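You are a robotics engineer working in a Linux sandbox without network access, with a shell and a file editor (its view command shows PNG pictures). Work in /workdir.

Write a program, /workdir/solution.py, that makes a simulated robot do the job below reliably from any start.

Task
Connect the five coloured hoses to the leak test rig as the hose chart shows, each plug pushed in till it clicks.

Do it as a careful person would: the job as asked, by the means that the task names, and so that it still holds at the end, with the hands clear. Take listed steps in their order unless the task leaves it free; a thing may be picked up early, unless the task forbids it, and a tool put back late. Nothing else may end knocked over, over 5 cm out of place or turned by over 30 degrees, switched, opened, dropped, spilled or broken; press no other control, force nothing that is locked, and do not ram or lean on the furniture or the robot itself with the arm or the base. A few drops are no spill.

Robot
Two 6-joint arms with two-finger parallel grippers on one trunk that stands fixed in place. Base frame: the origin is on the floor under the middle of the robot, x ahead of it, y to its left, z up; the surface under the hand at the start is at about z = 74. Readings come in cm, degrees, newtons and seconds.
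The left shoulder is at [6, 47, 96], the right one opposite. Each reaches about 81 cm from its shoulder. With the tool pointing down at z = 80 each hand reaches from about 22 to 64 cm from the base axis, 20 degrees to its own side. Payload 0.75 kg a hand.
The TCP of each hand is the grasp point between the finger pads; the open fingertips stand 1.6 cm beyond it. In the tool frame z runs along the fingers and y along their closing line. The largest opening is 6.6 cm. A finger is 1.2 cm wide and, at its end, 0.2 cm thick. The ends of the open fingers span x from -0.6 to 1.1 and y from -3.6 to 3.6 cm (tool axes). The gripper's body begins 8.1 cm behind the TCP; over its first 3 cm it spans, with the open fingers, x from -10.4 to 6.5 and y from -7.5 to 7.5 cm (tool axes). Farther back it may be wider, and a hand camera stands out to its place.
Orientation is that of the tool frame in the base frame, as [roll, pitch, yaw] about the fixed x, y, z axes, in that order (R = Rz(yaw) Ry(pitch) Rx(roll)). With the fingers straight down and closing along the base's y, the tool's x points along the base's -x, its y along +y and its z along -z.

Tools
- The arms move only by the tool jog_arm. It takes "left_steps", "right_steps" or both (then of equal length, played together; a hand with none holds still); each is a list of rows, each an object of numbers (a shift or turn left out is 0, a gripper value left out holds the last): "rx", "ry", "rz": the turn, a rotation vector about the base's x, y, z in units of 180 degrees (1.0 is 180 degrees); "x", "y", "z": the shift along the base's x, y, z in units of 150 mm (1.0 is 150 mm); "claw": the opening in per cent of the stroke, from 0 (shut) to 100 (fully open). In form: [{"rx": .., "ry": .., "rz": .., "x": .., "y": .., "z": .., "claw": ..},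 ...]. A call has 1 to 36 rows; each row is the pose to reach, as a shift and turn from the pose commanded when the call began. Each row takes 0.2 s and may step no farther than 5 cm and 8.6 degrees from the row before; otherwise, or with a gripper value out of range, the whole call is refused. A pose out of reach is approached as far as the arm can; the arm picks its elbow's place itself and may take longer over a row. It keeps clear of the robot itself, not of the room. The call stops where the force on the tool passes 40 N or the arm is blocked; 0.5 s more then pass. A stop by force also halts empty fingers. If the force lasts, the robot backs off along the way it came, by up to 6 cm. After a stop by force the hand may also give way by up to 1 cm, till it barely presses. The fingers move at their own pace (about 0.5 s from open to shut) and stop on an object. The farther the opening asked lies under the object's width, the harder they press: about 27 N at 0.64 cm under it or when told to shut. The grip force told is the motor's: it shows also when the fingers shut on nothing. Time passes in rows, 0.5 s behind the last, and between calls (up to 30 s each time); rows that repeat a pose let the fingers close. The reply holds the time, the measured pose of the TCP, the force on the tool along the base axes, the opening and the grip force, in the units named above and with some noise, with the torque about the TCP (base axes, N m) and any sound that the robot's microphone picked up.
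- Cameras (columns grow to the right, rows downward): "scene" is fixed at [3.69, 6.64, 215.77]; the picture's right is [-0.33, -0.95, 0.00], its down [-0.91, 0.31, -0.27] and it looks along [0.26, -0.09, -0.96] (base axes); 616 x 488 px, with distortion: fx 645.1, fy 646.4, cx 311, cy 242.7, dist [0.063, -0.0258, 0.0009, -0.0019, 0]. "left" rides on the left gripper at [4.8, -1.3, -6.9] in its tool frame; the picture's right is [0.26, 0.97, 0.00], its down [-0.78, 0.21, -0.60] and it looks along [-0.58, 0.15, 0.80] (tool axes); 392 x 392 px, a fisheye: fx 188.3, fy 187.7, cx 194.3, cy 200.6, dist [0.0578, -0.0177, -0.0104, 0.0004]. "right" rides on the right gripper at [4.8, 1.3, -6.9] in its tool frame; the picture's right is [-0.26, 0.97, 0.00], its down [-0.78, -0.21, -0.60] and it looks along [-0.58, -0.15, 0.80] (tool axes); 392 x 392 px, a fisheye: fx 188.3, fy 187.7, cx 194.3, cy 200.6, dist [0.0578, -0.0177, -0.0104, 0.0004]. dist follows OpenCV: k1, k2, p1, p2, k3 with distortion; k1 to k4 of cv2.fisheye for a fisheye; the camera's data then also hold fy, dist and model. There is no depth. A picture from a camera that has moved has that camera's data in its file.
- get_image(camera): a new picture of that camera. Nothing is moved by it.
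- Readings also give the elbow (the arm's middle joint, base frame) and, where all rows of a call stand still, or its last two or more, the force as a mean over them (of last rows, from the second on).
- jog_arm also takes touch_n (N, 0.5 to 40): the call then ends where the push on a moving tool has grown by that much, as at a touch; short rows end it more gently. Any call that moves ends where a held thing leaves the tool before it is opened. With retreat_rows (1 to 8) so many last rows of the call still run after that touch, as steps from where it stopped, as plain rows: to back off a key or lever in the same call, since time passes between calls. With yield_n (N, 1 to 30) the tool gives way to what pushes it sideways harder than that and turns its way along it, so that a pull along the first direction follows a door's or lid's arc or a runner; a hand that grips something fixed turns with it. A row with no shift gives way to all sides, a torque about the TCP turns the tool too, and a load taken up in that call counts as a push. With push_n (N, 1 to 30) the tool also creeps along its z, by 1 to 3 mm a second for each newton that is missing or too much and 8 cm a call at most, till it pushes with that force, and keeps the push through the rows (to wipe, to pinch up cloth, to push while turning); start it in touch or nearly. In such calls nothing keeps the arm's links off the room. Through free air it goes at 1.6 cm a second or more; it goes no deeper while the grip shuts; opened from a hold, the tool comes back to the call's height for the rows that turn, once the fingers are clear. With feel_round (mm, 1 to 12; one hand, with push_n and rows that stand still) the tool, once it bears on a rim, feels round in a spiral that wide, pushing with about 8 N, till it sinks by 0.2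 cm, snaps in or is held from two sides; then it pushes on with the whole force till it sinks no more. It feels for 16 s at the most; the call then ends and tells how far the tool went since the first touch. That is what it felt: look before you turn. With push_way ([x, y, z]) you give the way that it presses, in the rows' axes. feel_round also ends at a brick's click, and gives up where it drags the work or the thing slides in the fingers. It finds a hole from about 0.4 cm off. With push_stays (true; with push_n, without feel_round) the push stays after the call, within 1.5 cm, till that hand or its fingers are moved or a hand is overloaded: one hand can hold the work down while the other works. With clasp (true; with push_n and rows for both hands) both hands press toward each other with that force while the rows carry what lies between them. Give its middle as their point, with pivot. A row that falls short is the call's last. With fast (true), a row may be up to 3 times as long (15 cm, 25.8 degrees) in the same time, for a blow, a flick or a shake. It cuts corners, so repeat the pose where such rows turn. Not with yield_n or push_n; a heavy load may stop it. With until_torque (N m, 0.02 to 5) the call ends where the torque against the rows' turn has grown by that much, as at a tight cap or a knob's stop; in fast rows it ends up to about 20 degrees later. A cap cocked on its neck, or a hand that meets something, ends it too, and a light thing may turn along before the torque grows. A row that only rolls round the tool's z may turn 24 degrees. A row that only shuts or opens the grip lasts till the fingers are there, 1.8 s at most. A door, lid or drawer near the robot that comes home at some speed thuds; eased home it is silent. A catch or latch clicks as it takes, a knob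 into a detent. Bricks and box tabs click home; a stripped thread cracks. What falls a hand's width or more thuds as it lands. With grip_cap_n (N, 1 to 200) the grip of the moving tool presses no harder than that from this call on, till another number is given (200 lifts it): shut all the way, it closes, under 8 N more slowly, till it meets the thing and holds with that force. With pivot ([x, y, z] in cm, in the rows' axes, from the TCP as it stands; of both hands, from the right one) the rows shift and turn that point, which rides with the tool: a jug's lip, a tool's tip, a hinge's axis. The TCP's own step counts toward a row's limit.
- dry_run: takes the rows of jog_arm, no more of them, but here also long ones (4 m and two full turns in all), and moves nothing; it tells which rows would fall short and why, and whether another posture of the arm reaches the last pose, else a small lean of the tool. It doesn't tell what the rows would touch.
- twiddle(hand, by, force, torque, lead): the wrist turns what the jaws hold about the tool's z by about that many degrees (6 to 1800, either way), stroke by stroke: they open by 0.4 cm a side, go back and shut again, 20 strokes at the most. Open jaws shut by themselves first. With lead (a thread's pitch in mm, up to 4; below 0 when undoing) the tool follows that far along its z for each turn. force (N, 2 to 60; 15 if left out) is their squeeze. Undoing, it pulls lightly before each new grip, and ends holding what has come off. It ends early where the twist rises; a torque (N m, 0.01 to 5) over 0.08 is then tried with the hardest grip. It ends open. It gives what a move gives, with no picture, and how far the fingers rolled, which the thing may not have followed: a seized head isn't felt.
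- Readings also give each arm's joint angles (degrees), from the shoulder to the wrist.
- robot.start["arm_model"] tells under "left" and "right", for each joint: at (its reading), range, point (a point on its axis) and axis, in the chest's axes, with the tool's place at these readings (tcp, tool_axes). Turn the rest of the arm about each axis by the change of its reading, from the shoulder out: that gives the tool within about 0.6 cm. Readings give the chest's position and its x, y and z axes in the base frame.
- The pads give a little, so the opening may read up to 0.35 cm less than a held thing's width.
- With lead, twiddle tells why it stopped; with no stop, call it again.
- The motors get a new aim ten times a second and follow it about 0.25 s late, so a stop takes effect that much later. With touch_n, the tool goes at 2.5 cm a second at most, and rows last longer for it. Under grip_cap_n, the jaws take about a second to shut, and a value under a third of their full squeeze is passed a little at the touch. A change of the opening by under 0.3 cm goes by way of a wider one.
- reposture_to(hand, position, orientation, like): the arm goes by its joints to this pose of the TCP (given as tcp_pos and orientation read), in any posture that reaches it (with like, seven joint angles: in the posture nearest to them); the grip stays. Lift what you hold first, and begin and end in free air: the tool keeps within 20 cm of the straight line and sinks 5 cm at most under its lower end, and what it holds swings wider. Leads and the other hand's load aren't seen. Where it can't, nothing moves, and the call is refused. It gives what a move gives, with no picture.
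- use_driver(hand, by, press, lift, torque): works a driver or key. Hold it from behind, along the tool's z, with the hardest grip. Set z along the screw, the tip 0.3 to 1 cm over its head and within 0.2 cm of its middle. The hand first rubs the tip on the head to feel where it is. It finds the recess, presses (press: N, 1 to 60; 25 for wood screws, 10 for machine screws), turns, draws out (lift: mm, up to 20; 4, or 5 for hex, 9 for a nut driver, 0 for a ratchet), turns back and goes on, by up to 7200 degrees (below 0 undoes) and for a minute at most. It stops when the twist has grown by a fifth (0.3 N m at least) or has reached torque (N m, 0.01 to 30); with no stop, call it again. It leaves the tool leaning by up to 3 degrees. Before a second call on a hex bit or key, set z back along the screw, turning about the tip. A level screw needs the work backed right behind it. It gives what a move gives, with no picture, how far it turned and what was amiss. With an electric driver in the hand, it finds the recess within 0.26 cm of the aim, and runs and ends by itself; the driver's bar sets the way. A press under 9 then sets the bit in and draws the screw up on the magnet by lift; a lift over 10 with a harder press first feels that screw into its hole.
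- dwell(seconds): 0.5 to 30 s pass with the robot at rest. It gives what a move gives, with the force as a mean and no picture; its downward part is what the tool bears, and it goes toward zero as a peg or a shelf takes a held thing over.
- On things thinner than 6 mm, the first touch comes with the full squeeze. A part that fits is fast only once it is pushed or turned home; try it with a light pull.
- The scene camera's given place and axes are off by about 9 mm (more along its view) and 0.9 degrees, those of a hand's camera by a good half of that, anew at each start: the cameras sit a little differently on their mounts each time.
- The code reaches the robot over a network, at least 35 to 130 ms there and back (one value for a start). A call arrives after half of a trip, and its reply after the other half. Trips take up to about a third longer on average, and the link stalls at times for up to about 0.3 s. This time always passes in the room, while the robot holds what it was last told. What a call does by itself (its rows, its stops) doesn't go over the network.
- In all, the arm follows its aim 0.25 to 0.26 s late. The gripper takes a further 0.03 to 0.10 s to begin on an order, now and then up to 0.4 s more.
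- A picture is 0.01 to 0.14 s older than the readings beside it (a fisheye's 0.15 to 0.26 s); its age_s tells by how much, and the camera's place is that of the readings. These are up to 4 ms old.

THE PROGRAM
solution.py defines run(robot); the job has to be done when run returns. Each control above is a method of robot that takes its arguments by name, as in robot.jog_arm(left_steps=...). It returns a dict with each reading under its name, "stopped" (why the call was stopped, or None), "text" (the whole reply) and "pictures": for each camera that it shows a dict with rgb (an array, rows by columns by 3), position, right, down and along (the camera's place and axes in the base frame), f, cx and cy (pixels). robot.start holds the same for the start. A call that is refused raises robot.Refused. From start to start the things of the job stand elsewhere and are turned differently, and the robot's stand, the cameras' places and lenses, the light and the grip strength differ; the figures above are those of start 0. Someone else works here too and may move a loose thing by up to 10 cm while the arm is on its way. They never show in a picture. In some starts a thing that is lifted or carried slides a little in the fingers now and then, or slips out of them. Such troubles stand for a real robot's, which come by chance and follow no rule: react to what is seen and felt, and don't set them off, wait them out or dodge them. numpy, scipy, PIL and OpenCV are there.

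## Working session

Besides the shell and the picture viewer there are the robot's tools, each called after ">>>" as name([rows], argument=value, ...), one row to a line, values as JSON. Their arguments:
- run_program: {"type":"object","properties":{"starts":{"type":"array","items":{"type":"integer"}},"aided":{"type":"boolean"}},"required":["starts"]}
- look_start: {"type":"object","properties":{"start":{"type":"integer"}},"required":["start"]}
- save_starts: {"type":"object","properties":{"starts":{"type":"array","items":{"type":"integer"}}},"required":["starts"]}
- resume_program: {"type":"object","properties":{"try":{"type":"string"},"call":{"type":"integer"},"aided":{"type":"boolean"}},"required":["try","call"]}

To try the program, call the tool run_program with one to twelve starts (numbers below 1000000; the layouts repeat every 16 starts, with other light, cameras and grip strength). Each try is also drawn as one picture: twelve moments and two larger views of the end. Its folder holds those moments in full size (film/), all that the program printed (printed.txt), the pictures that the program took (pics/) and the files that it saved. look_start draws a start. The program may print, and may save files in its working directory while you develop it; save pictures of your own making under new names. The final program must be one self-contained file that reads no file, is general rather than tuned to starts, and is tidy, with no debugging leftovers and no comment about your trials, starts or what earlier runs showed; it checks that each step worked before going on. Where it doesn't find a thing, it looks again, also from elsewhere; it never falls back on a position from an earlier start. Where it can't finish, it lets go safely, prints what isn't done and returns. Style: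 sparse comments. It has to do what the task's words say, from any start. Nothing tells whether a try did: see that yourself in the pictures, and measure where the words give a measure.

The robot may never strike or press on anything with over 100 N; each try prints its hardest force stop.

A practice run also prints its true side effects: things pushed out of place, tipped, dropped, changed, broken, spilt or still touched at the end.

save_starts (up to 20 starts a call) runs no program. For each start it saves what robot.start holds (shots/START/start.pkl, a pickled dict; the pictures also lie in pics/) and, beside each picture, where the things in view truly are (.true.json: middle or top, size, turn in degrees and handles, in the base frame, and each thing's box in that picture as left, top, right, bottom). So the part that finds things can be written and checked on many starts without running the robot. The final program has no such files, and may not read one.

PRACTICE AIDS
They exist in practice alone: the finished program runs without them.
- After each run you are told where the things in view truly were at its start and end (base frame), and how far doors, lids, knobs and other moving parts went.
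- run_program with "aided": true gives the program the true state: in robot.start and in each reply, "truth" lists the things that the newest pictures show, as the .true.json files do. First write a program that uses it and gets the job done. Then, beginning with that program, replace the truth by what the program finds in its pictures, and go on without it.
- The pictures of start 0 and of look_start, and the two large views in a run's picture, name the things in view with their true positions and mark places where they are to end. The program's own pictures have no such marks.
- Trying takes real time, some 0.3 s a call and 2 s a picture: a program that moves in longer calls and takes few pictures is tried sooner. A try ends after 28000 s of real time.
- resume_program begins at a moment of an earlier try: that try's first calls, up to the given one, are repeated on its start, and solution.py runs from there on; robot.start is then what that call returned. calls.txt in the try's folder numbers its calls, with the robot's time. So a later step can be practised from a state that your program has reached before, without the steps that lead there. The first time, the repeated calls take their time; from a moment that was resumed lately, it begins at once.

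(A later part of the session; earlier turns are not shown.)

View /workdir/runs/022_start311/film.png

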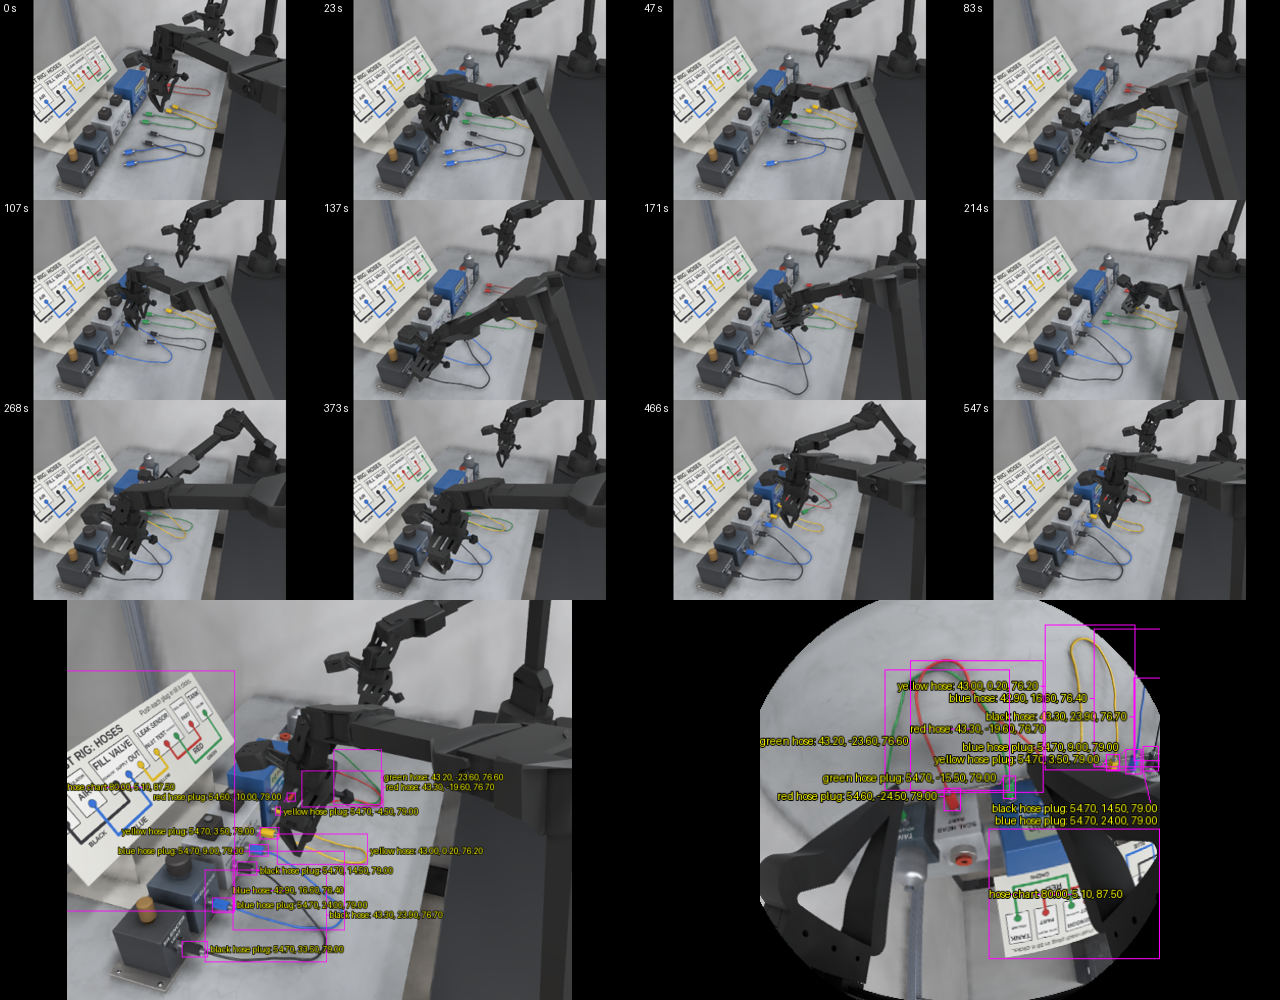

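View /workdir/runs/022_start304/film.png

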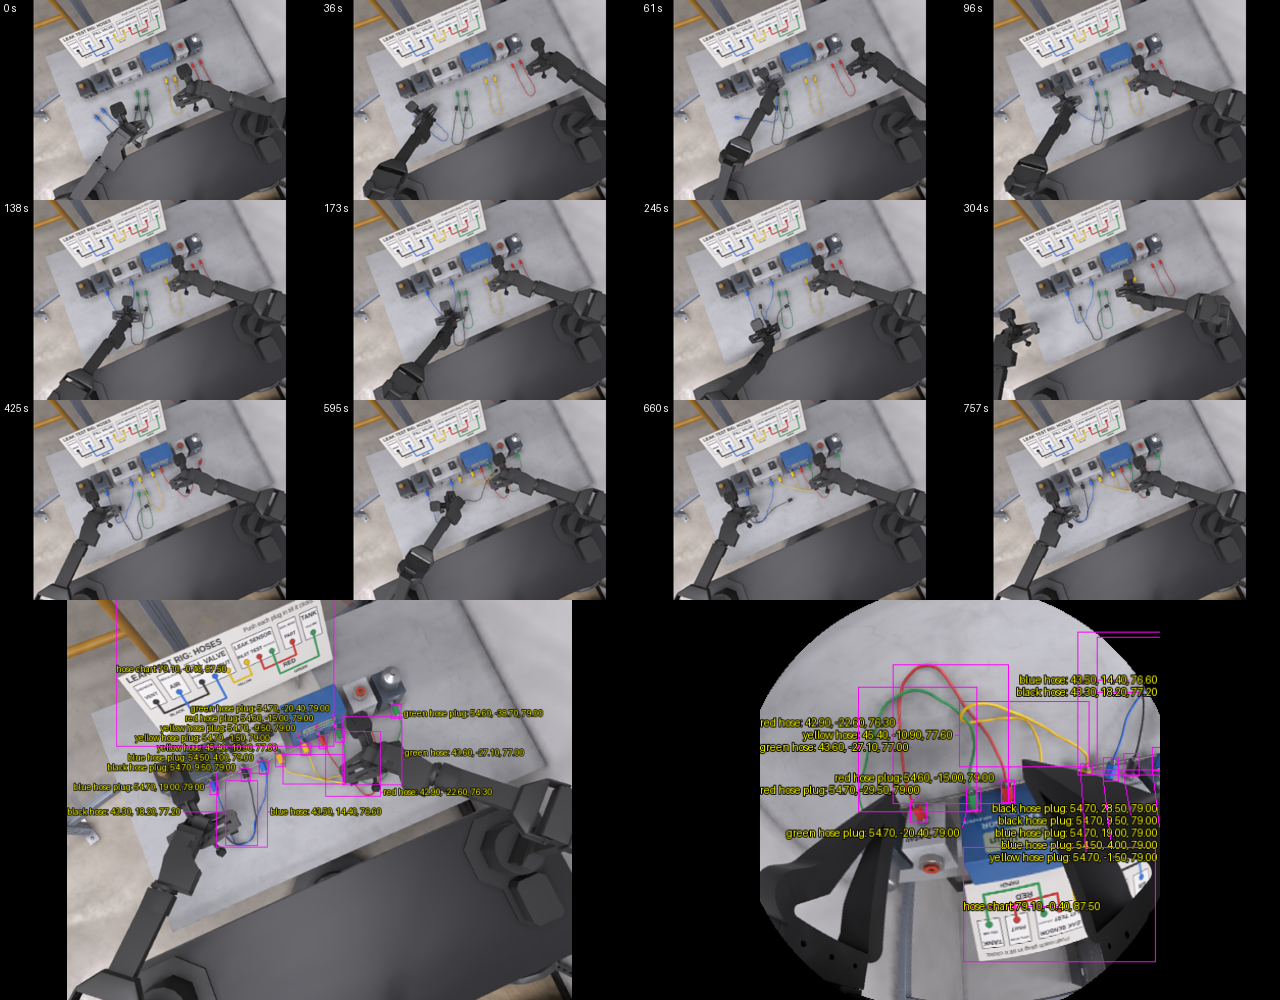

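```bash
cd /workdir; cat ends.py; cat cc.py; ls runs/022_start304; head -c 1500 runs/022_start304/calls.txt; for s in 300 301 302 303 304 305 306 307 308 309 310 311; do echo $s $(grep -c -i "snap" runs/022_start$s/calls.txt) $(grep -c -i "pop" runs/022_start$s/calls.txt) $(grep -c -i "thud" runs/022_start$s/calls.txt); done
```

```text
# ends.py RUN st:count .. : last pictures of clean runs ; st:a-b = pictures numbered a..b
from dev import *
from PIL import Image
run=int(sys.argv[1]); ims=[]
for a in sys.argv[2:]:
    st,c=a.split(':'); fs=sorted(glob.glob(f'runs/{run:03d}_start{st}/pics/*.png'),key=lambda f:int(f.split('/')[-1].split('_')[0]))
    if '-' in c: lo,hi=map(int,c.split('-')); fs=[f for f in fs if lo<=int(f.split('/')[-1].split('_')[0])<=hi]
    else: fs=fs[-int(c):]
    ims+=[tag(flip(gam(np.array(Image.open(f).convert('RGB')),.85)),st+':'+f.split('/')[-1][:-4]) for f in fs if 'scene' not in f]
g=grid(ims,4 if len(ims)<=12 else 6 if len(ims)<=24 else 8)
save('a',cv2.resize(g,None,fx=1568/g.shape[1],fy=1568/g.shape[1],interpolation=cv2.INTER_AREA) if g.shape[1]>1568 else g)
# cc.py RUN st a b : calls of a clean run with picture numbers
import sys,glob
run,st,a,b=map(int,sys.argv[1:5]); d=f'runs/{run:03d}_start{st}'
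fs=sorted([f.split('/')[-1][:-4] for f in glob.glob(d+'/pics/*.png') if not f.split('/')[-1].startswith('000')],key=lambda f:int(f.split('_')[0])); k=0; t0=0; o=[]
for l in open(d+'/calls.txt'):
    n,t,_,name=l.split()[:4]; s=name[0]+'%.1f'%(float(t)-t0); t0=float(t)
    if name=='get_image': s='[%s=%s]'%(n,fs[k]); k+=1
    if a<=int(n)<=b and name!='dwell': o.append(s)
print(' '.join(o))
calls.txt
film
film.png
pics
printed.txt
solution.py
1 2.0 s reposture_to
2 3.1 s dwell
3 3.2 s get_image
4 6.1 s reposture_to
5 7.2 s dwell
6 7.3 s get_image
7 10.4 s jog_arm
8 12.4 s jog_arm
9 13.5 s dwell
10 13.6 s get_image
11 16.8 s jog_arm
12 18.0 s dwell
13 18.1 s get_image
14 19.9 s dwell
15 20.0 s get_image
16 24.2 s jog_arm
17 25.8 s jog_arm
18 26.9 s dwell
19 27.1 s get_image
20 30.3 s jog_arm
21 31.5 s dwell
22 31.6 s get_image
23 33.6 s jog_arm
24 35.5 s jog_arm
25 37.4 s jog_arm
26 38.4 s jog_arm
27 39.2 s jog_arm
28 40.2 s jog_arm
29 42.5 s jog_arm
30 46.7 s jog_arm
31 49.3 s jog_arm
32 50.5 s dwell
33 50.6 s get_image
34 52.7 s jog_arm
35 53.8 s dwell
36 54.0 s get_image
37 56.0 s jog_arm
38 56.8 s jog_arm
39 57.9 s jog_arm
40 59.1 s jog_arm
41 60.1 s jog_arm
42 61.3 s jog_arm
43 62.5 s jog_arm
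44 63.6 s jog_arm
45 65.2 s jog_arm
46 67.0 s jog_arm
47 68.9 s jog_arm
48 70.0 s dwell
49 70.2 s get_image
50 72.0 s dwell
51 72.1 s get_image
52 76.9 s jog_arm
53 78.0 s dwell
54 78.2 s get_image
55 82.3 s jog_arm
56 83.5 s dwell
57 83.6 s get_image
58 85.8 s jog_arm
59 87.7 s jog_arm
60 88.7 s jog_arm
61 89.7 s jog_arm
62 90.5 s jog_arm
63 91.6 s jog_arm
64 93.6 s jog_arm
65 96.4 s jog_arm
66 97.6 s dwell
67 97.7 s get_image
68 99.9 s jog_arm
69 101.0 s dwell
70 101.2 s get_image
71 103.5 s jog_arm
72 104.3 s jog_arm
73 105.3 s jog_arm
74 106.6 s jog_arm
75 107.6 s jog_arm
76 108.8 s jog_arm
77 109.8 s jog_arm
78 111.5 s jog_arm
79 113.2 s jog_arm
80 114.3 s dwell
81 114.4 s get_image
82 116.2 s dwell
83 116.4 s get_im300 0 0 0
301 0 0 0
302 0 0 0
303 0 0 0
304 0 0 0
305 0 0 0
306 0 0 0
307 0 0 0
308 0 0 0
309 0 0 0
310 0 0 0
311 0 0 0
```

```bash
cd /workdir && python ends.py 22 311:2 304:10
```

```text
(no output)
```

View /workdir/v/a.png

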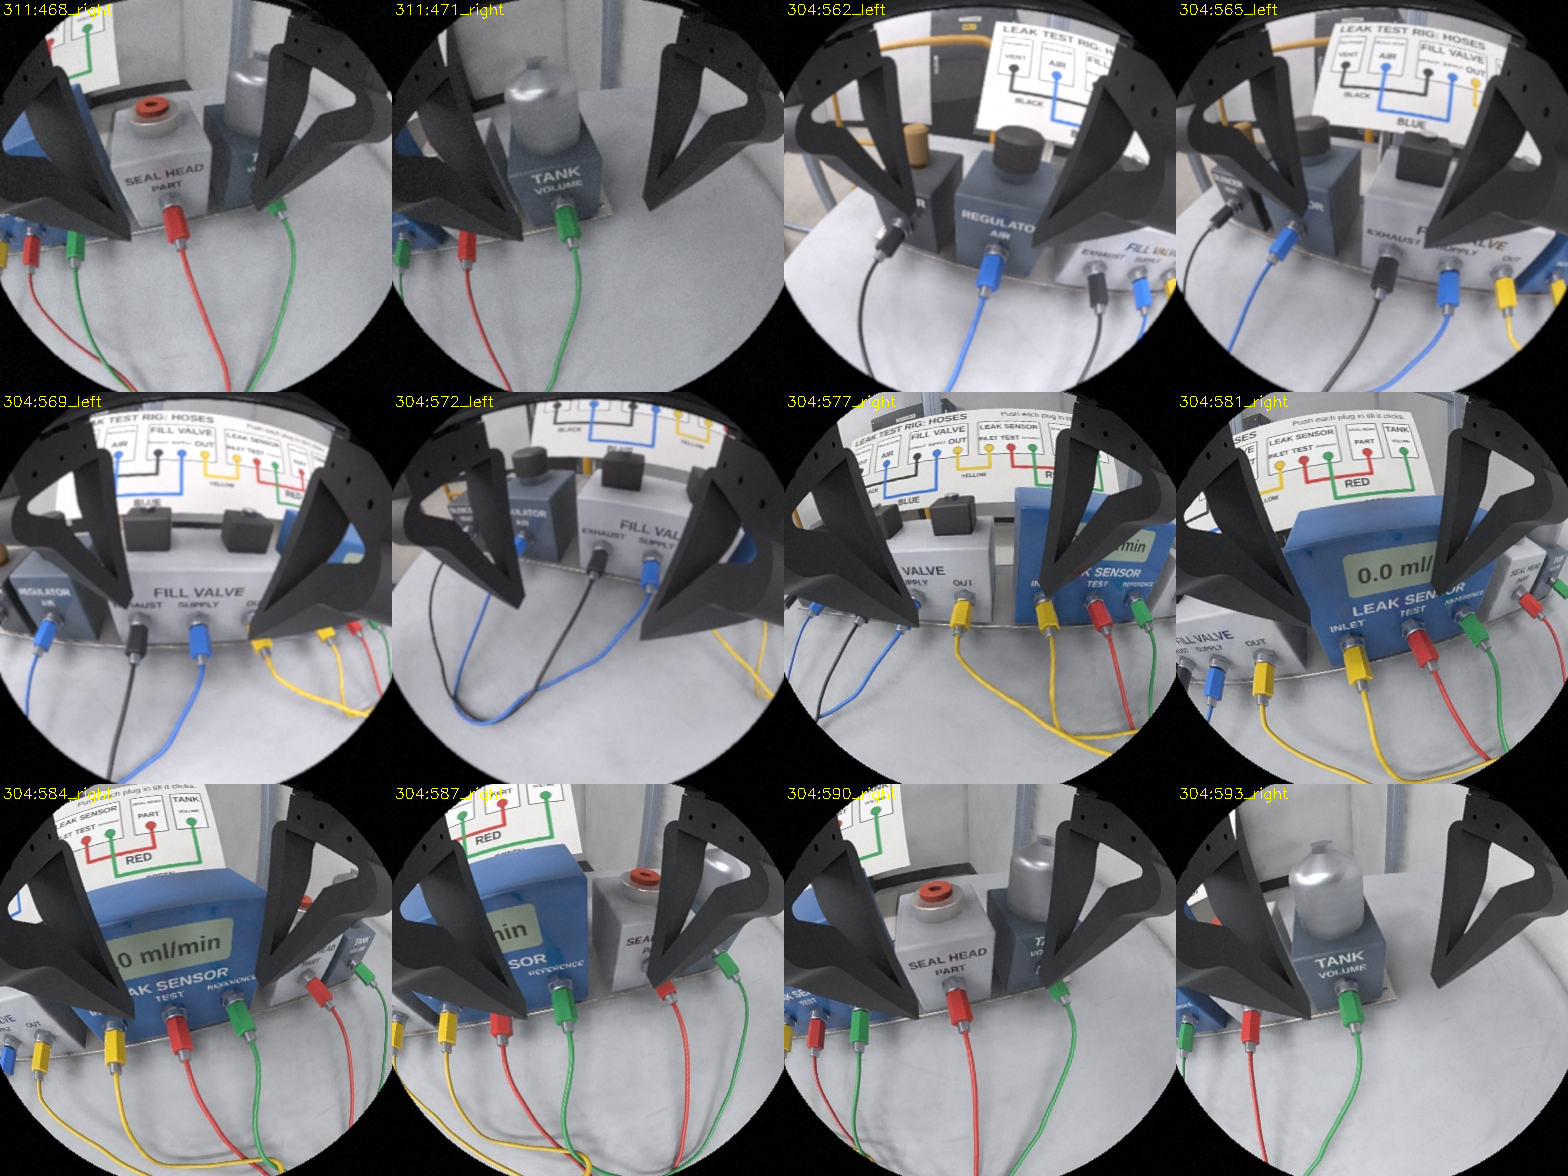

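>>> run_program(starts=[312,313,314,315,4000,4001,4002,4003,4008,4009,4010,4011])

```text
start 312: the program ran to its end; ended at 608 s after 457 calls; force stops 0; side effects: none; picture: runs/023_start312/film.png
truly, at the start (base frame, cm): black hose middle [35.8, 15.2, 74.3]; black hose plug middle [47.9, 19.4, 74.8], turned -83.0 degrees; black hose plug middle [48.6, 14.0, 74.8], turned -83.0 degrees; blue hose middle [31.9, 36.0, 74.3]; blue hose plug middle [43.7, 41.1, 74.8], turned -79.0 degrees; blue hose plug middle [44.7, 35.8, 74.8], turned -79.0 degrees; yellow hose middle [32.4, -10.0, 74.4]; yellow hose plug middle [45.3, -9.3, 74.8], turned -94.0 degrees; yellow hose plug middle [44.3, -14.4, 74.8], turned -99.0 degrees; red hose middle [38.4, -27.5, 74.3]; red hose plug middle [51.0, -25.2, 74.8], turned -92.0 degrees; red hose plug middle [50.8, -30.6, 74.8], turned -92.0 degrees; green hose middle [33.7, -6.0, 74.5]; green hose plug middle [43.7, 2.1, 74.8], turned -66.0 degrees; green hose plug middle [46.0, -2.7, 74.8], turned -64.0 degrees
truly, at the end (base frame, cm): black hose middle [44.4, 26.7, 76.7]; black hose plug middle [54.7, 38.5, 79.0], turned -89.0 degrees; black hose plug middle [54.7, 19.5, 79.0], turned -90.0 degrees; blue hose middle [43.0, 22.5, 76.5]; blue hose plug middle [54.7, 29.0, 79.0], turned -90.0 degrees; blue hose plug middle [54.7, 14.0, 79.0], turned -90.0 degrees; yellow hose middle [45.5, -1.4, 78.8]; yellow hose plug middle [54.7, 8.5, 79.0], turned -90.0 degrees; yellow hose plug middle [54.6, 0.5, 79.0], turned -90.0 degrees; red hose middle [43.0, -12.1, 76.2]; red hose plug middle [54.7, -5.0, 79.0], turned -89.0 degrees; red hose plug middle [54.7, -19.5, 79.0], turned -89.0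 degrees; green hose middle [44.4, -18.3, 77.5]; green hose plug middle [54.7, -10.5, 79.0], turned 91.0 degrees; green hose plug middle [54.6, -28.7, 79.0], turned 91.0 degrees; hose chart middle [78.8, 0.8, 87.5], turned -93.0 degrees
the green plug was not gripped well
All five hoses are connected.

start 313: the program ran to its end; ended at 633 s after 483 calls; force stops 3, the hardest at 49 N; side effects: none; picture: runs/023_start313/film.png
truly, at the start (base frame, cm): black hose middle [29.4, 16.9, 74.4]; black hose plug middle [41.1, 22.0, 74.8], turned -80.0 degrees; black hose plug middle [42.1, 16.7, 74.8], turned -79.0 degrees; blue hose middle [31.0, 35.3, 74.3]; blue hose plug middle [43.7, 36.6, 74.8], turned -97.0 degrees; blue hose plug middle [43.1, 31.2, 74.8], turned -97.0 degrees; yellow hose middle [30.8, -2.7, 74.3]; yellow hose plug middle [43.3, -5.8, 74.8], turned -116.0 degrees; yellow hose plug middle [40.9, -10.7, 74.8], turned -116.0 degrees; red hose middle [30.4, -15.0, 74.3]; red hose plug middle [43.1, -16.2, 74.8], turned -107.0 degrees; red hose plug middle [41.5, -21.3, 74.8], turned -107.0 degrees; green hose middle [28.8, 9.3, 74.3]; green hose plug middle [40.9, 5.8, 74.8], turned -114.0 degrees; green hose plug middle [38.8, 1.0, 74.8], turned -119.0 degrees
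truly, at the end (base frame, cm): black hose middle [38.3, 28.6, 76.6]; black hose plug middle [49.7, 38.5, 79.0], turned -90.0 degrees; black hose plug middle [49.6, 19.5, 79.0], turned -90.0 degrees; blue hose middle [39.6, 26.0, 76.7]; blue hose plug middle [49.7, 29.0, 79.0], turned -89.0 degrees; blue hose plug middle [49.6, 14.0, 79.0], turned -91.0 degrees; yellow hose middle [41.9, -2.7, 78.3]; yellow hose plug middle [49.7, 8.5, 79.0], turned -90.0 degrees; yellow hose plug middle [49.7, 0.5, 79.0], turned -91.0 degrees; red hose middle [37.8, -12.2, 76.4]; red hose plug middle [49.7, -5.0, 79.0], turned -89.0 degrees; red hose plug middle [49.6, -19.5, 79.0], turned -90.0 degrees; green hose middle [38.1, -19.2, 76.6]; green hose plug middle [49.7, -10.5, 79.0], turned -90.0 degrees; green hose plug middle [49.6, -28.7, 79.0], turned -90.0 degrees; hose chart middle [74.1, 7.0, 87.5], turned -88.0 degrees
the right arm stopped: stopped in row 13 (right hand): the force on the tool passed its limit at 40 N (the readings are from after the stop); the commanded pose is now the measured one
All five hoses are connected.

start 314: the program ran to its end; ended at 685 s after 501 calls; force stops 0; side effects: none; picture: runs/023_start314/film.png
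truly, at the start (base frame, cm): black hose middle [28.2, 15.3, 74.3]; black hose plug middle [40.9, 14.0, 74.8], turned -108.0 degrees; black hose plug middle [39.3, 8.9, 74.8], turned -108.0 degrees; blue hose middle [31.6, 35.8, 74.3]; blue hose plug middle [43.2, 30.5, 74.8], turned -127.0 degrees; blue hose plug middle [40.0, 26.2, 74.8], turned -127.0 degrees; yellow hose middle [33.4, -15.4, 74.3]; yellow hose plug middle [45.8, -12.1, 74.8], turned -87.0 degrees; yellow hose plug middle [46.0, -17.5, 74.8], turned -87.0 degrees; red hose middle [32.9, -26.4, 74.3]; red hose plug middle [45.0, -22.3, 74.8], turned -83.0 degrees; red hose plug middle [45.6, -27.6, 74.8], turned -83.0 degrees; green hose middle [29.3, -2.6, 74.3]; green hose plug middle [41.9, -0.7, 74.8], turned -94.0 degrees; green hose plug middle [41.6, -6.1, 74.8], turned -94.0 degrees
truly, at the end (base frame, cm): black hose middle [38.4, 23.1, 76.6]; black hose plug middle [49.6, 33.5, 79.0], turned -90.0 degrees; black hose plug middle [49.7, 14.5, 79.0], turned -90.0 degrees; blue hose middle [38.8, 19.8, 76.5]; blue hose plug middle [49.6, 24.0, 79.0], turned -90.0 degrees; blue hose plug middle [49.7, 9.0, 79.0], turned -90.0 degrees; yellow hose middle [37.5, -0.7, 76.6]; yellow hose plug middle [49.7, 3.5, 79.0], turned -90.0 degrees; yellow hose plug middle [49.7, -4.5, 79.0], turned -90.0 degrees; red hose middle [38.3, -19.6, 76.7]; red hose plug middle [49.6, -10.0, 79.0], turned -90.0 degrees; red hose plug middle [49.7, -24.5, 79.0], turned -89.0 degrees; green hose middle [38.2, -23.6, 76.5]; green hose plug middle [49.7, -15.5, 79.0], turned -90.0 degrees; green hose plug middle [49.7, -33.7, 79.0], turned -89.0 degrees; hose chart middle [73.8, -1.5, 87.5], turned -89.0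 degrees
All five hoses are connected.

start 315: the program ran to its end; ended at 601 s after 434 calls; force stops 0; side effects: none; picture: runs/023_start315/film.png
truly, at the start (base frame, cm): black hose middle [38.1, 8.2, 74.3]; black hose plug middle [51.7, 8.5, 74.8], turned -93.0 degrees; black hose plug middle [49.0, 3.9, 74.8], turned -97.0 degrees; blue hose middle [38.5, 15.9, 74.3]; blue hose plug middle [50.9, 19.3, 74.8], turned -87.0 degrees; blue hose plug middle [51.2, 13.9, 74.8], turned -87.0 degrees; yellow hose middle [34.9, -20.8, 74.3]; yellow hose plug middle [46.8, -16.1, 74.8], turned -81.0 degrees; yellow hose plug middle [47.6, -21.4, 74.8], turned -81.0 degrees; red hose middle [38.2, -35.8, 74.3]; red hose plug middle [51.0, -34.5, 74.8], turned -96.0 degrees; red hose plug middle [50.4, -39.9, 74.8], turned -96.0 degrees; green hose middle [37.6, -1.2, 74.3]; green hose plug middle [50.3, -2.1, 74.8], turned -103.0 degrees; green hose plug middle [48.9, -7.3, 74.8], turned -107.0 degrees
truly, at the end (base frame, cm): black hose middle [43.5, 18.0, 76.6]; black hose plug middle [54.7, 28.5, 79.0], turned -90.0 degrees; black hose plug middle [54.7, 9.5, 79.0], turned -90.0 degrees; blue hose middle [44.3, 14.4, 76.2]; blue hose plug middle [54.7, 19.0, 79.0], turned -90.0 degrees; blue hose plug middle [54.6, 4.0, 78.9], turned -90.0 degrees; yellow hose middle [42.5, -5.4, 76.5]; yellow hose plug middle [54.7, -1.5, 79.0], turned -90.0 degrees; yellow hose plug middle [54.7, -9.5, 79.0], turned -89.0 degrees; red hose middle [42.8, -22.4, 76.5]; red hose plug middle [54.6, -15.0, 79.0], turned -89.0 degrees; red hose plug middle [54.7, -29.5, 79.0], turned -90.0 degrees; green hose middle [43.1, -29.6, 76.6]; green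 hose plug middle [54.6, -20.5, 79.0], turned -90.0 degrees; green hose plug middle [54.7, -38.7, 79.0], turned -90.0 degrees; hose chart middle [79.2, -2.9, 87.5], turned -93.0 degrees
the left arm stopped: stopped in row 1 (left hand): the held thing left the tool; the commanded pose is now the measured one
All five hoses are connected.

start 4000: the program ran to its end; ended at 738 s after 528 calls; force stops 0; side effects: none; picture: runs/023_start4000/film.png
truly, at the start (base frame, cm): black hose middle [28.4, 10.9, 74.4]; black hose plug middle [40.6, 7.2, 74.8], turned -120.0 degrees; black hose plug middle [37.8, 2.0, 74.8], turned -122.0 degrees; blue hose middle [34.2, 23.3, 74.3]; blue hose plug middle [44.6, 30.7, 74.8], turned -67.0 degrees; blue hose plug middle [46.8, 25.8, 74.8], turned -67.0 degrees; yellow hose middle [35.9, -15.9, 74.3]; yellow hose plug middle [48.7, -15.8, 74.8], turned -102.0 degrees; yellow hose plug middle [47.5, -21.1, 74.8], turned -102.0 degrees; red hose middle [38.3, -37.7, 74.3]; red hose plug middle [50.7, -34.5, 74.8], turned -88.0 degrees; red hose plug middle [50.9, -39.9, 74.8], turned -88.0 degrees; green hose middle [35.1, 3.6, 74.3]; green hose plug middle [47.9, 3.6, 74.8], turned -103.0 degrees; green hose plug middle [46.7, -1.6, 74.8], turned -104.0 degrees
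truly, at the end (base frame, cm): black hose middle [43.6, 18.6, 76.3]; black hose plug middle [54.7, 28.5, 79.0], turned -91.0 degrees; black hose plug middle [54.7, 9.5, 79.0], turned -90.0 degrees; blue hose middle [43.9, 14.7, 76.4]; blue hose plug middle [54.7, 19.0, 79.0], turned -90.0 degrees; blue hose plug middle [54.5, 4.0, 79.0], turned -91.0 degrees; yellow hose middle [42.5, -6.0, 76.5]; yellow hose plug middle [54.7, -9.5, 79.0], turned -89.0 degrees; red hose middle [43.3, -24.5, 76.7]; red hose plug middle [54.7, -15.0, 79.0], turned -89.0 degrees; red hose plug middle [54.7, -29.5, 79.0], turned -89.0 degrees; green hose middle [43.2, -28.5, 76.6]; green hose plug middle [54.7, -20.5, 79.0], turned -90.0 degrees; green hose plug middle [54.6, -38.7, 79.0], turned -90.0 degrees; hose chart middle [79.1, -0.4, 87.5], turned -88.0 degrees
the right arm stopped: stopped in row 3 (right hand): the held thing left the tool; the commanded pose is now the measured one
the left arm stopped: stopped in row 15 (left hand): the held thing left the tool; the commanded pose is now the measured one
All five hoses are connected.

start 4001: the program ran to its end; ended at 541 s after 397 calls; force stops 0; side effects: none; picture: runs/023_start4001/film.png
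truly, at the start (base frame, cm): black hose middle [34.4, -0.3, 74.4]; black hose plug middle [44.2, 8.1, 74.8], turned -60.0 degrees; black hose plug middle [46.6, 3.4, 74.8], turned -65.0 degrees; blue hose middle [35.4, 26.6, 74.3]; blue hose plug middle [47.7, 22.8, 74.8], turned -119.0 degrees; blue hose plug middle [45.0, 18.1, 74.8], turned -119.0 degrees; yellow hose middle [33.5, -24.7, 74.3]; yellow hose plug middle [45.8, -21.1, 74.8], turned -86.0 degrees; yellow hose plug middle [46.2, -26.5, 74.8], turned -86.0 degrees; red hose middle [29.8, -37.8, 74.3]; red hose plug middle [42.6, -38.2, 74.8], turned -104.0 degrees; red hose plug middle [41.3, -43.4, 74.8], turned -104.0 degrees; green hose middle [39.4, 0.8, 74.4]; green hose plug middle [51.5, -3.5, 74.8], turned -122.0 degrees; green hose plug middle [48.6, -8.1, 74.8], turned -119.0 degrees
truly, at the end (base frame, cm): black hose middle [43.5, 12.5, 76.5]; black hose plug middle [54.7, 23.4, 79.0], turned -89.0 degrees; black hose plug middle [54.7, 4.5, 79.0], turned -89.0 degrees; blue hose middle [43.0, 6.6, 76.3]; blue hose plug middle [54.7, 14.0, 79.0], turned -90.0 degrees; blue hose plug middle [54.6, -1.0, 79.0], turned -91.0 degrees; yellow hose middle [42.7, -9.9, 76.2]; yellow hose plug middle [54.7, -6.5, 79.0], turned -90.0 degrees; yellow hose plug middle [54.7, -14.5, 79.0], turned -90.0 degrees; red hose middle [42.8, -27.4, 76.5]; red hose plug middle [54.6, -20.0, 79.0], turned -90.0 degrees; red hose plug middle [54.6, -34.5, 79.0], turned -90.0 degrees; green hose middle [43.1, -34.5, 76.6]; green hose plug middle [54.7, -25.5, 79.0], turned -90.0 degrees; green hose plug middle [54.6, -43.7, 79.0], turned -90.0 degrees; hose chart middle [79.3, -7.1, 87.5], turned -93.0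 degrees
All five hoses are connected.

start 4002: the program ran to its end; ended at 771 s after 566 calls; force stops 2, the hardest at 40 N; side effects: none; picture: runs/023_start4002/film.png
truly, at the start (base frame, cm): black hose middle [37.4, 13.4, 74.5]; black hose plug middle [47.8, 19.1, 74.8], turned -83.0 degrees; black hose plug middle [51.3, 13.0, 74.8], turned -84.0 degrees; blue hose middle [28.0, 23.9, 74.3]; blue hose plug middle [37.4, 32.6, 74.8], turned -60.0 degrees; blue hose plug middle [40.1, 27.9, 74.8], turned -60.0 degrees; yellow hose middle [37.9, -14.6, 74.3]; yellow hose plug middle [48.5, -7.3, 74.8], turned -68.0 degrees; yellow hose plug middle [50.5, -12.3, 74.8], turned -68.0 degrees; red hose middle [31.5, -24.5, 74.3]; red hose plug middle [44.2, -22.5, 74.8], turned -93.0 degrees; red hose plug middle [43.9, -27.9, 74.8], turned -93.0 degrees; green hose middle [39.6, 9.7, 74.3]; green hose plug middle [50.9, 3.8, 74.8], turned -128.0 degrees; green hose plug middle [47.5, -0.4, 74.8], turned -130.0 degrees
truly, at the end (base frame, cm): black hose middle [43.4, 27.8, 76.6]; black hose plug middle [54.7, 38.5, 79.0], turned -89.0 degrees; black hose plug middle [54.6, 19.5, 79.0], turned -90.0 degrees; blue hose middle [44.5, 25.0, 76.1]; blue hose plug middle [54.7, 29.0, 79.0], turned -90.0 degrees; blue hose plug middle [54.7, 14.0, 79.0], turned -91.0 degrees; yellow hose middle [42.5, 4.5, 76.5]; yellow hose plug middle [54.7, 8.5, 79.0], turned -90.0 degrees; yellow hose plug middle [54.6, 0.5, 79.0], turned -90.0 degrees; red hose middle [43.4, -14.4, 76.6]; red hose plug middle [54.7, -5.0, 79.0], turned -90.0 degrees; red hose plug middle [54.7, -19.5, 79.0], turned -89.0 degrees; green hose middle [43.2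, -18.7, 76.5]; green hose plug middle [54.6, -10.5, 79.0], turned -90.0 degrees; green hose plug middle [54.7, -28.7, 79.0], turned -90.0 degrees; hose chart middle [77.9, 6.4, 87.5], turned -91.0 degrees
the black plug was not gripped well
All five hoses are connected.

start 4003: the program ran to its end; ended at 541 s after 411 calls; force stops 0; side effects: none; picture: runs/023_start4003/film.png
truly, at the start (base frame, cm): black hose middle [39.6, 8.4, 74.5]; black hose plug middle [49.8, 16.6, 74.8], turned -64.0 degrees; black hose plug middle [51.5, 11.6, 74.8], turned -66.0 degrees; blue hose middle [38.1, 22.9, 74.3]; blue hose plug middle [47.8, 31.2, 74.8], turned -62.0 degrees; blue hose plug middle [50.4, 26.4, 74.8], turned -62.0 degrees; yellow hose middle [36.4, -13.3, 74.3]; yellow hose plug middle [49.2, -13.5, 74.8], turned -103.0 degrees; yellow hose plug middle [47.9, -18.8, 74.8], turned -103.0 degrees; red hose middle [37.5, -33.1, 74.3]; red hose plug middle [49.6, -28.9, 74.8], turned -83.0 degrees; red hose plug middle [50.3, -34.2, 74.8], turned -83.0 degrees; green hose middle [36.6, -0.1, 74.4]; green hose plug middle [49.6, 1.5, 74.8], turned -90.0 degrees; green hose plug middle [48.4, -3.4, 74.8], turned -94.0 degrees
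truly, at the end (base frame, cm): black hose middle [43.5, 23.0, 76.5]; black hose plug middle [54.7, 33.5, 79.0], turned -89.0 degrees; black hose plug middle [54.7, 14.5, 79.0], turned -89.0 degrees; blue hose middle [43.0, 16.2, 76.2]; blue hose plug middle [54.7, 24.0, 79.0], turned -90.0 degrees; blue hose plug middle [54.7, 9.0, 79.0], turned -90.0 degrees; yellow hose middle [42.4, -0.6, 76.6]; yellow hose plug middle [54.7, 3.5, 79.0], turned -89.0 degrees; yellow hose plug middle [54.6, -4.5, 79.0], turned -89.0 degrees; red hose middle [42.8, -17.4, 76.5]; red hose plug middle [54.7, -10.0, 79.0], turned -90.0 degrees; red hose plug middle [54.7, -24.5, 79.0], turned -89.0 degrees; green hose middle [43.2, -24.0, 76.5]; green hose plug middle [54.7, -15.5, 79.0], turned -90.0 degrees; green hose plug middle [54.7, -33.7, 79.0], turned -90.0 degrees; hose chart middle [79.1, -2.3, 87.5], turned -94.0 degrees
All five hoses are connected.

start 4008: the program ran to its end; ended at 594 s after 440 calls; force stops 0; side effects: none; picture: runs/023_start4008/film.png
truly, at the start (base frame, cm): black hose middle [35.8, 15.2, 74.3]; black hose plug middle [47.9, 19.4, 74.8], turned -83.0 degrees; black hose plug middle [48.6, 14.0, 74.8], turned -83.0 degrees; blue hose middle [31.9, 36.0, 74.3]; blue hose plug middle [43.7, 41.1, 74.8], turned -79.0 degrees; blue hose plug middle [44.7, 35.8, 74.8], turned -79.0 degrees; yellow hose middle [32.4, -10.0, 74.4]; yellow hose plug middle [45.3, -9.3, 74.8], turned -94.0 degrees; yellow hose plug middle [44.3, -14.4, 74.8], turned -99.0 degrees; red hose middle [38.4, -27.5, 74.3]; red hose plug middle [51.0, -25.2, 74.8], turned -92.0 degrees; red hose plug middle [50.8, -30.6, 74.8], turned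 -92.0 degrees; green hose middle [33.7, -6.0, 74.5]; green hose plug middle [43.7, 2.1, 74.8], turned -66.0 degrees; green hose plug middle [46.0, -2.7, 74.8], turned -64.0 degrees
truly, at the end (base frame, cm): black hose middle [44.5, 26.7, 76.7]; black hose plug middle [54.7, 38.5, 79.0], turned -89.0 degrees; black hose plug middle [54.7, 19.5, 79.0], turned -90.0 degrees; blue hose middle [42.9, 22.5, 76.5]; blue hose plug middle [54.7, 29.0, 79.0], turned -90.0 degrees; blue hose plug middle [54.6, 14.0, 79.0], turned -90.0 degrees; yellow hose middle [46.5, -2.1, 78.0]; yellow hose plug middle [54.6, 8.5, 79.0], turned -89.0 degrees; yellow hose plug middle [54.6, 0.5, 79.0], turned -89.0 degrees; red hose middle [42.9, -12.1, 76.2]; red hose plug middle [54.7, -5.0, 79.0], turned -89.0 degrees; red hose plug middle [54.7, -19.5, 79.0], turned -89.0 degrees; green hose middle [43.2, -18.6, 77.2]; green hose plug middle [54.7, -10.5, 79.0], turned -89.0 degrees; green hose plug middle [54.7, -28.7, 79.0], turned 93.0 degrees; hose chart middle [78.8, 0.8, 87.5], turned -93.0 degrees
All five hoses are connected.

start 4009: the program ran to its end; ended at 625 s after 438 calls; force stops 0; side effects: none; picture: runs/023_start4009/film.png
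truly, at the start (base frame, cm): black hose middle [29.4, 16.9, 74.4]; black hose plug middle [41.1, 22.0, 74.8], turned -80.0 degrees; black hose plug middle [42.1, 16.7, 74.8], turned -79.0 degrees; blue hose middle [31.0, 35.3, 74.3]; blue hose plug middle [43.7, 36.6, 74.8], turned -97.0 degrees; blue hose plug middle [43.1, 31.2, 74.8], turned -97.0 degrees; yellow hose middle [30.8, -2.7, 74.3]; yellow hose plug middle [43.3, -5.8, 74.8], turned -116.0 degrees; yellow hose plug middle [40.9, -10.7, 74.8], turned -116.0 degrees; red hose middle [30.4, -15.0, 74.3]; red hose plug middle [43.1, -16.2, 74.8], turned -107.0 degrees; red hose plug middle [41.5, -21.3, 74.8], turned -107.0 degrees; green hose middle [28.8, 9.3, 74.3]; green hose plug middle [40.9, 5.8, 74.8], turned -114.0 degrees; green hose plug middle [38.8, 1.0, 74.8], turned -119.0 degrees
truly, at the end (base frame, cm): black hose middle [38.4, 28.1, 76.6]; black hose plug middle [49.7, 38.5, 79.0], turned -90.0 degrees; black hose plug middle [49.7, 19.5, 79.0], turned -90.0 degrees; blue hose middle [38.6, 24.6, 76.8]; blue hose plug middle [49.7, 29.0, 79.0], turned -90.0 degrees; blue hose plug middle [49.7, 14.0, 79.0], turned -91.0 degrees; yellow hose middle [37.5, 4.7, 76.5]; yellow hose plug middle [49.7, 8.5, 79.0], turned -90.0 degrees; yellow hose plug middle [49.7, 0.5, 79.0], turned -90.0 degrees; red hose middle [37.8, -12.5, 76.5]; red hose plug middle [49.7, -5.0, 79.0], turned -89.0 degrees; red hose plug middle [49.7, -19.5, 79.0], turned -89.0 degrees; green hose middle [38.2, -19.3, 76.5]; green hose plug middle [49.6, -10.5, 79.0], turned -90.0 degrees; green hose plug middle [49.7, -28.7, 79.0], turned -90.0 degrees; hose chart middle [74.1, 7.1, 87.5], turned -88.0 degrees
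All five hoses are connected.

start 4010: the program ran to its end; ended at 549 s after 413 calls; force stops 0; side effects: none; picture: runs/023_start4010/film.png
truly, at the start (base frame, cm): black hose middle [28.2, 15.3, 74.3]; black hose plug middle [40.9, 14.0, 74.8], turned -108.0 degrees; black hose plug middle [39.3, 8.9, 74.8], turned -108.0 degrees; blue hose middle [31.6, 35.8, 74.3]; blue hose plug middle [43.2, 30.5, 74.8], turned -127.0 degrees; blue hose plug middle [40.0, 26.2, 74.8], turned -127.0 degrees; yellow hose middle [33.4, -15.4, 74.3]; yellow hose plug middle [45.8, -12.1, 74.8], turned -87.0 degrees; yellow hose plug middle [46.0, -17.5, 74.8], turned -87.0 degrees; red hose middle [32.9, -26.4, 74.3]; red hose plug middle [45.0, -22.3, 74.8], turned -83.0 degrees; red hose plug middle [45.6, -27.6, 74.8], turned -83.0 degrees; green hose middle [29.3, -2.6, 74.3]; green hose plug middle [41.9, -0.7, 74.8], turned -94.0 degrees; green hose plug middle [41.6, -6.1, 74.8], turned -94.0 degrees
truly, at the end (base frame, cm): black hose middle [38.3, 23.0, 76.7]; black hose plug middle [49.6, 33.5, 79.0], turned -89.0 degrees; black hose plug middle [49.6, 14.5, 79.0], turned -91.0 degrees; blue hose middle [38.8, 19.8, 76.6]; blue hose plug middle [49.7, 24.0, 79.0], turned -90.0 degrees; blue hose plug middle [49.7, 9.0, 79.0], turned -91.0 degrees; yellow hose middle [37.5, -0.8, 76.6]; yellow hose plug middle [49.7, 3.5, 79.0], turned -89.0 degrees; yellow hose plug middle [49.6, -4.5, 79.0], turned -90.0 degrees; red hose middle [38.4, -19.6, 76.7]; red hose plug middle [49.7, -10.0, 79.0], turned -90.0 degrees; red hose plug middle [49.7, -24.5, 79.0], turned -89.0 degrees; green hose middle [38.2, -23.7, 76.6]; green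 hose plug middle [49.6, -15.5, 79.0], turned -89.0 degrees; green hose plug middle [49.7, -33.7, 79.0], turned -90.0 degrees; hose chart middle [73.8, -1.5, 87.5], turned -89.0 degrees
All five hoses are connected.

start 4011: the program ran to its end; ended at 539 s after 401 calls; force stops 0; side effects: none; picture: runs/023_start4011/film.png
truly, at the start (base frame, cm): black hose middle [38.1, 8.2, 74.3]; black hose plug middle [51.7, 8.5, 74.8], turned -93.0 degrees; black hose plug middle [49.0, 3.9, 74.8], turned -97.0 degrees; blue hose middle [38.5, 15.9, 74.3]; blue hose plug middle [50.9, 19.3, 74.8], turned -87.0 degrees; blue hose plug middle [51.2, 13.9, 74.8], turned -87.0 degrees; yellow hose middle [34.9, -20.8, 74.3]; yellow hose plug middle [46.8, -16.1, 74.8], turned -81.0 degrees; yellow hose plug middle [47.6, -21.4, 74.8], turned -81.0 degrees; red hose middle [38.2, -35.8, 74.3]; red hose plug middle [51.0, -34.5, 74.8], turned -96.0 degrees; red hose plug middle [50.4, -39.9, 74.8], turned -96.0 degrees; green hose middle [37.6, -1.3, 74.3]; green hose plug middle [50.3, -2.1, 74.8], turned -103.0 degrees; green hose plug middle [48.9, -7.3, 74.8], turned -107.0 degrees
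truly, at the end (base frame, cm): black hose middle [43.4, 18.2, 76.6]; black hose plug middle [54.7, 28.5, 79.0], turned -90.0 degrees; black hose plug middle [54.7, 9.5, 79.0], turned -90.0 degrees; blue hose middle [44.4, 15.3, 76.1]; blue hose plug middle [54.7, 19.0, 79.0], turned -90.0 degrees; blue hose plug middle [54.7, 4.0, 79.0], turned -90.0 degrees; yellow hose middle [42.5, -5.3, 76.5]; yellow hose plug middle [54.6, -1.5, 79.0], turned -90.0 degrees; yellow hose plug middle [54.7, -9.5, 79.0], turned -90.0 degrees; red hose middle [42.8, -22.5, 76.5]; red hose plug middle [54.7, -15.0, 79.0], turned -89.0 degrees; red hose plug middle [54.7, -29.5, 79.0], turned -89.0 degrees; green hose middle [43.2, -29.6, 76.6]; green hose plug middle [54.7, -20.5, 79.0], turned -90.0 degrees; hose chart middle [79.2, -2.9, 87.5], turned -93.0 degrees
All five hoses are connected.
```

```bash
cd /workdir && python cc.py 23 4000 470 528 && python ends.py 23 4000:9 4011:1 312:1 4008:1
```

```text
j2.3 [472=522_right] j2.1 [475=525_right] j3.8 [478=528_right] j2.3 [481=531_right] j2.3 j0.8 j0.8 j1.2 j1.0 j1.2 j1.4 j1.7 j1.6 j1.6 j1.8 [494=545_left] j2.3 [497=548_left] j2.4 [500=551_left] j2.7 j1.1 [504=555_left] j2.4 [507=558_left] j3.3 j2.6 [511=562_right] j2.7 j1.4 [515=566_right] j2.4 [518=570_right] j2.2 [521=573_right] j2.5 [524=576_right] j2.3 [527=579_right] j5.7
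```

View /workdir/v/a.png

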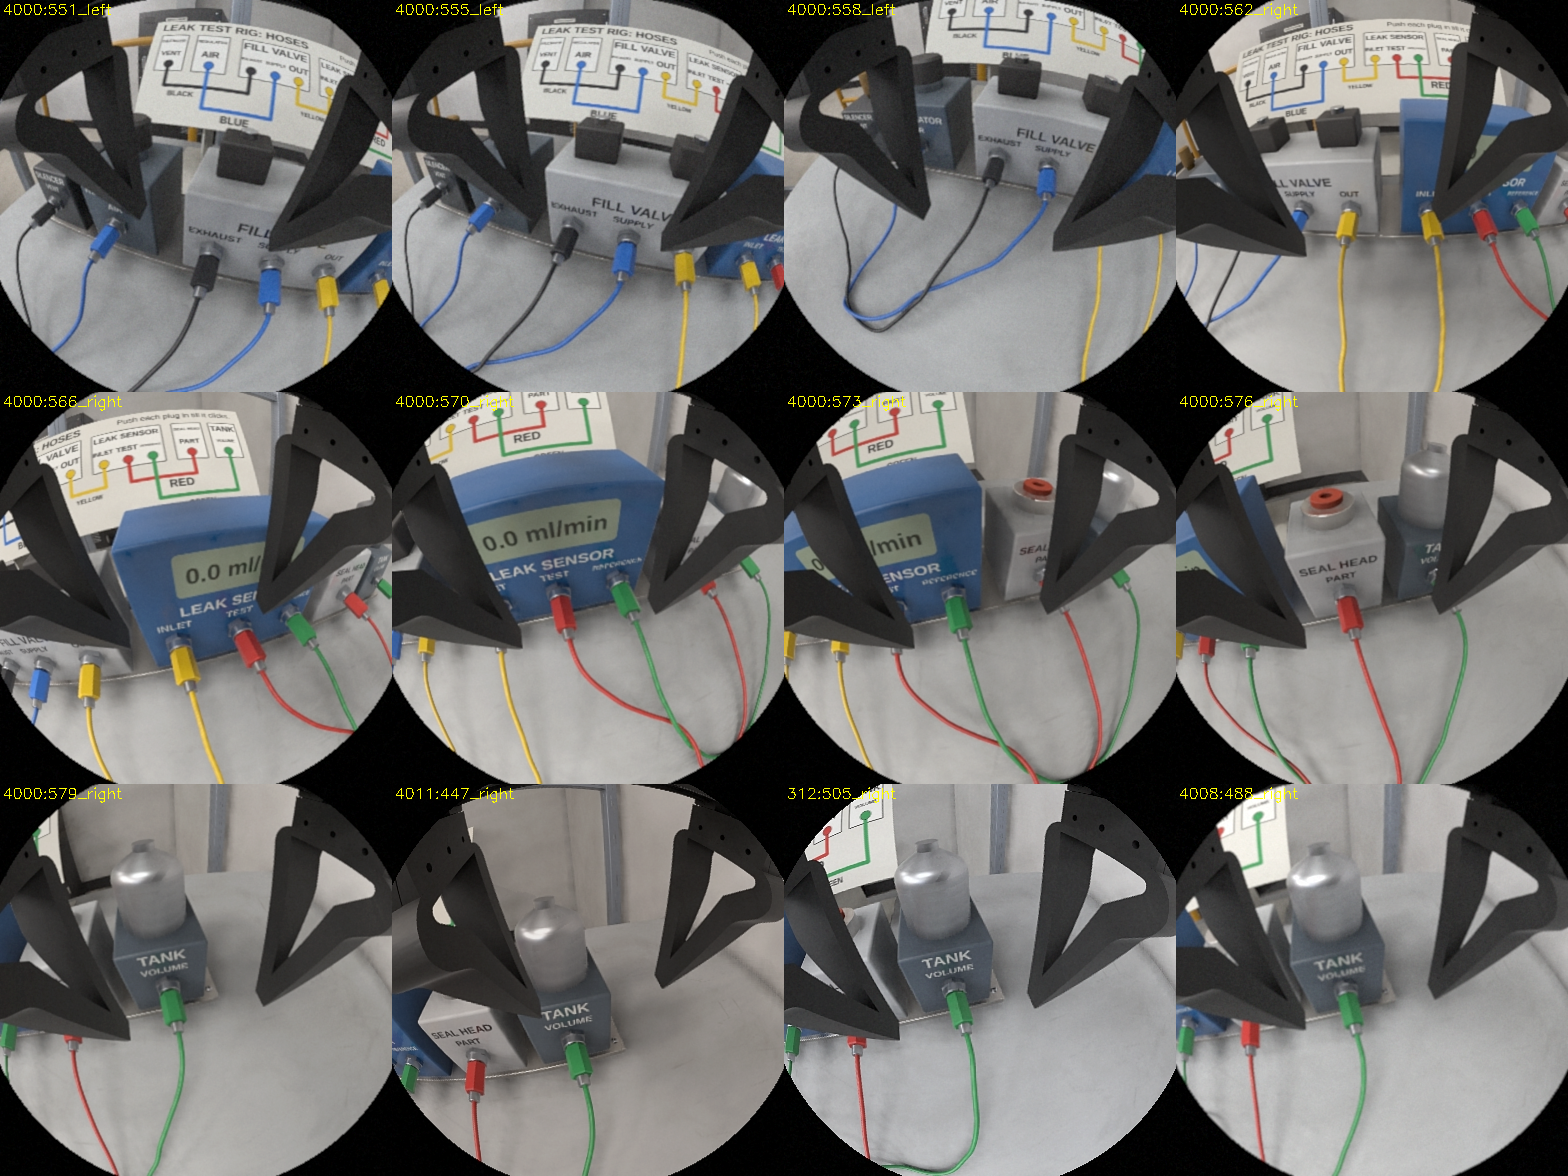

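```bash
cd /workdir && cmp solution.py runs/023_start4011/solution.py && cmp solution.py runs/022_start300/solution.py && echo identical; grep -c "truth\|open(\|imwrite\|pickle" solution.py; cat runs/02[23]_start*/printed.txt | cut -c1-100 | sed 's/row [0-9]*/row N/' | sort | uniq -c
```

```text
identical
0
     24 All five hoses are connected.
      1 the black plug was not gripped well
      1 the green plug was not gripped well
      1 the left arm stopped: stopped in row N (left hand): the held thing left the tool; the commanded pos
      2 the left arm stopped: stopped in row N (left hand): the held thing left the tool; the commanded pose
      1 the right arm stopped: stopped in row N (right hand): the force on the tool passed its limit at 40 
      2 the right arm stopped: stopped in row N (right hand): the force on the tool passed its limit at 40 N
      3 the right arm stopped: stopped in row N (right hand): the held thing left the tool; the commanded po
      2 the yellow plug is not where it seemed to be
      1 the yellow plug slipped out
```

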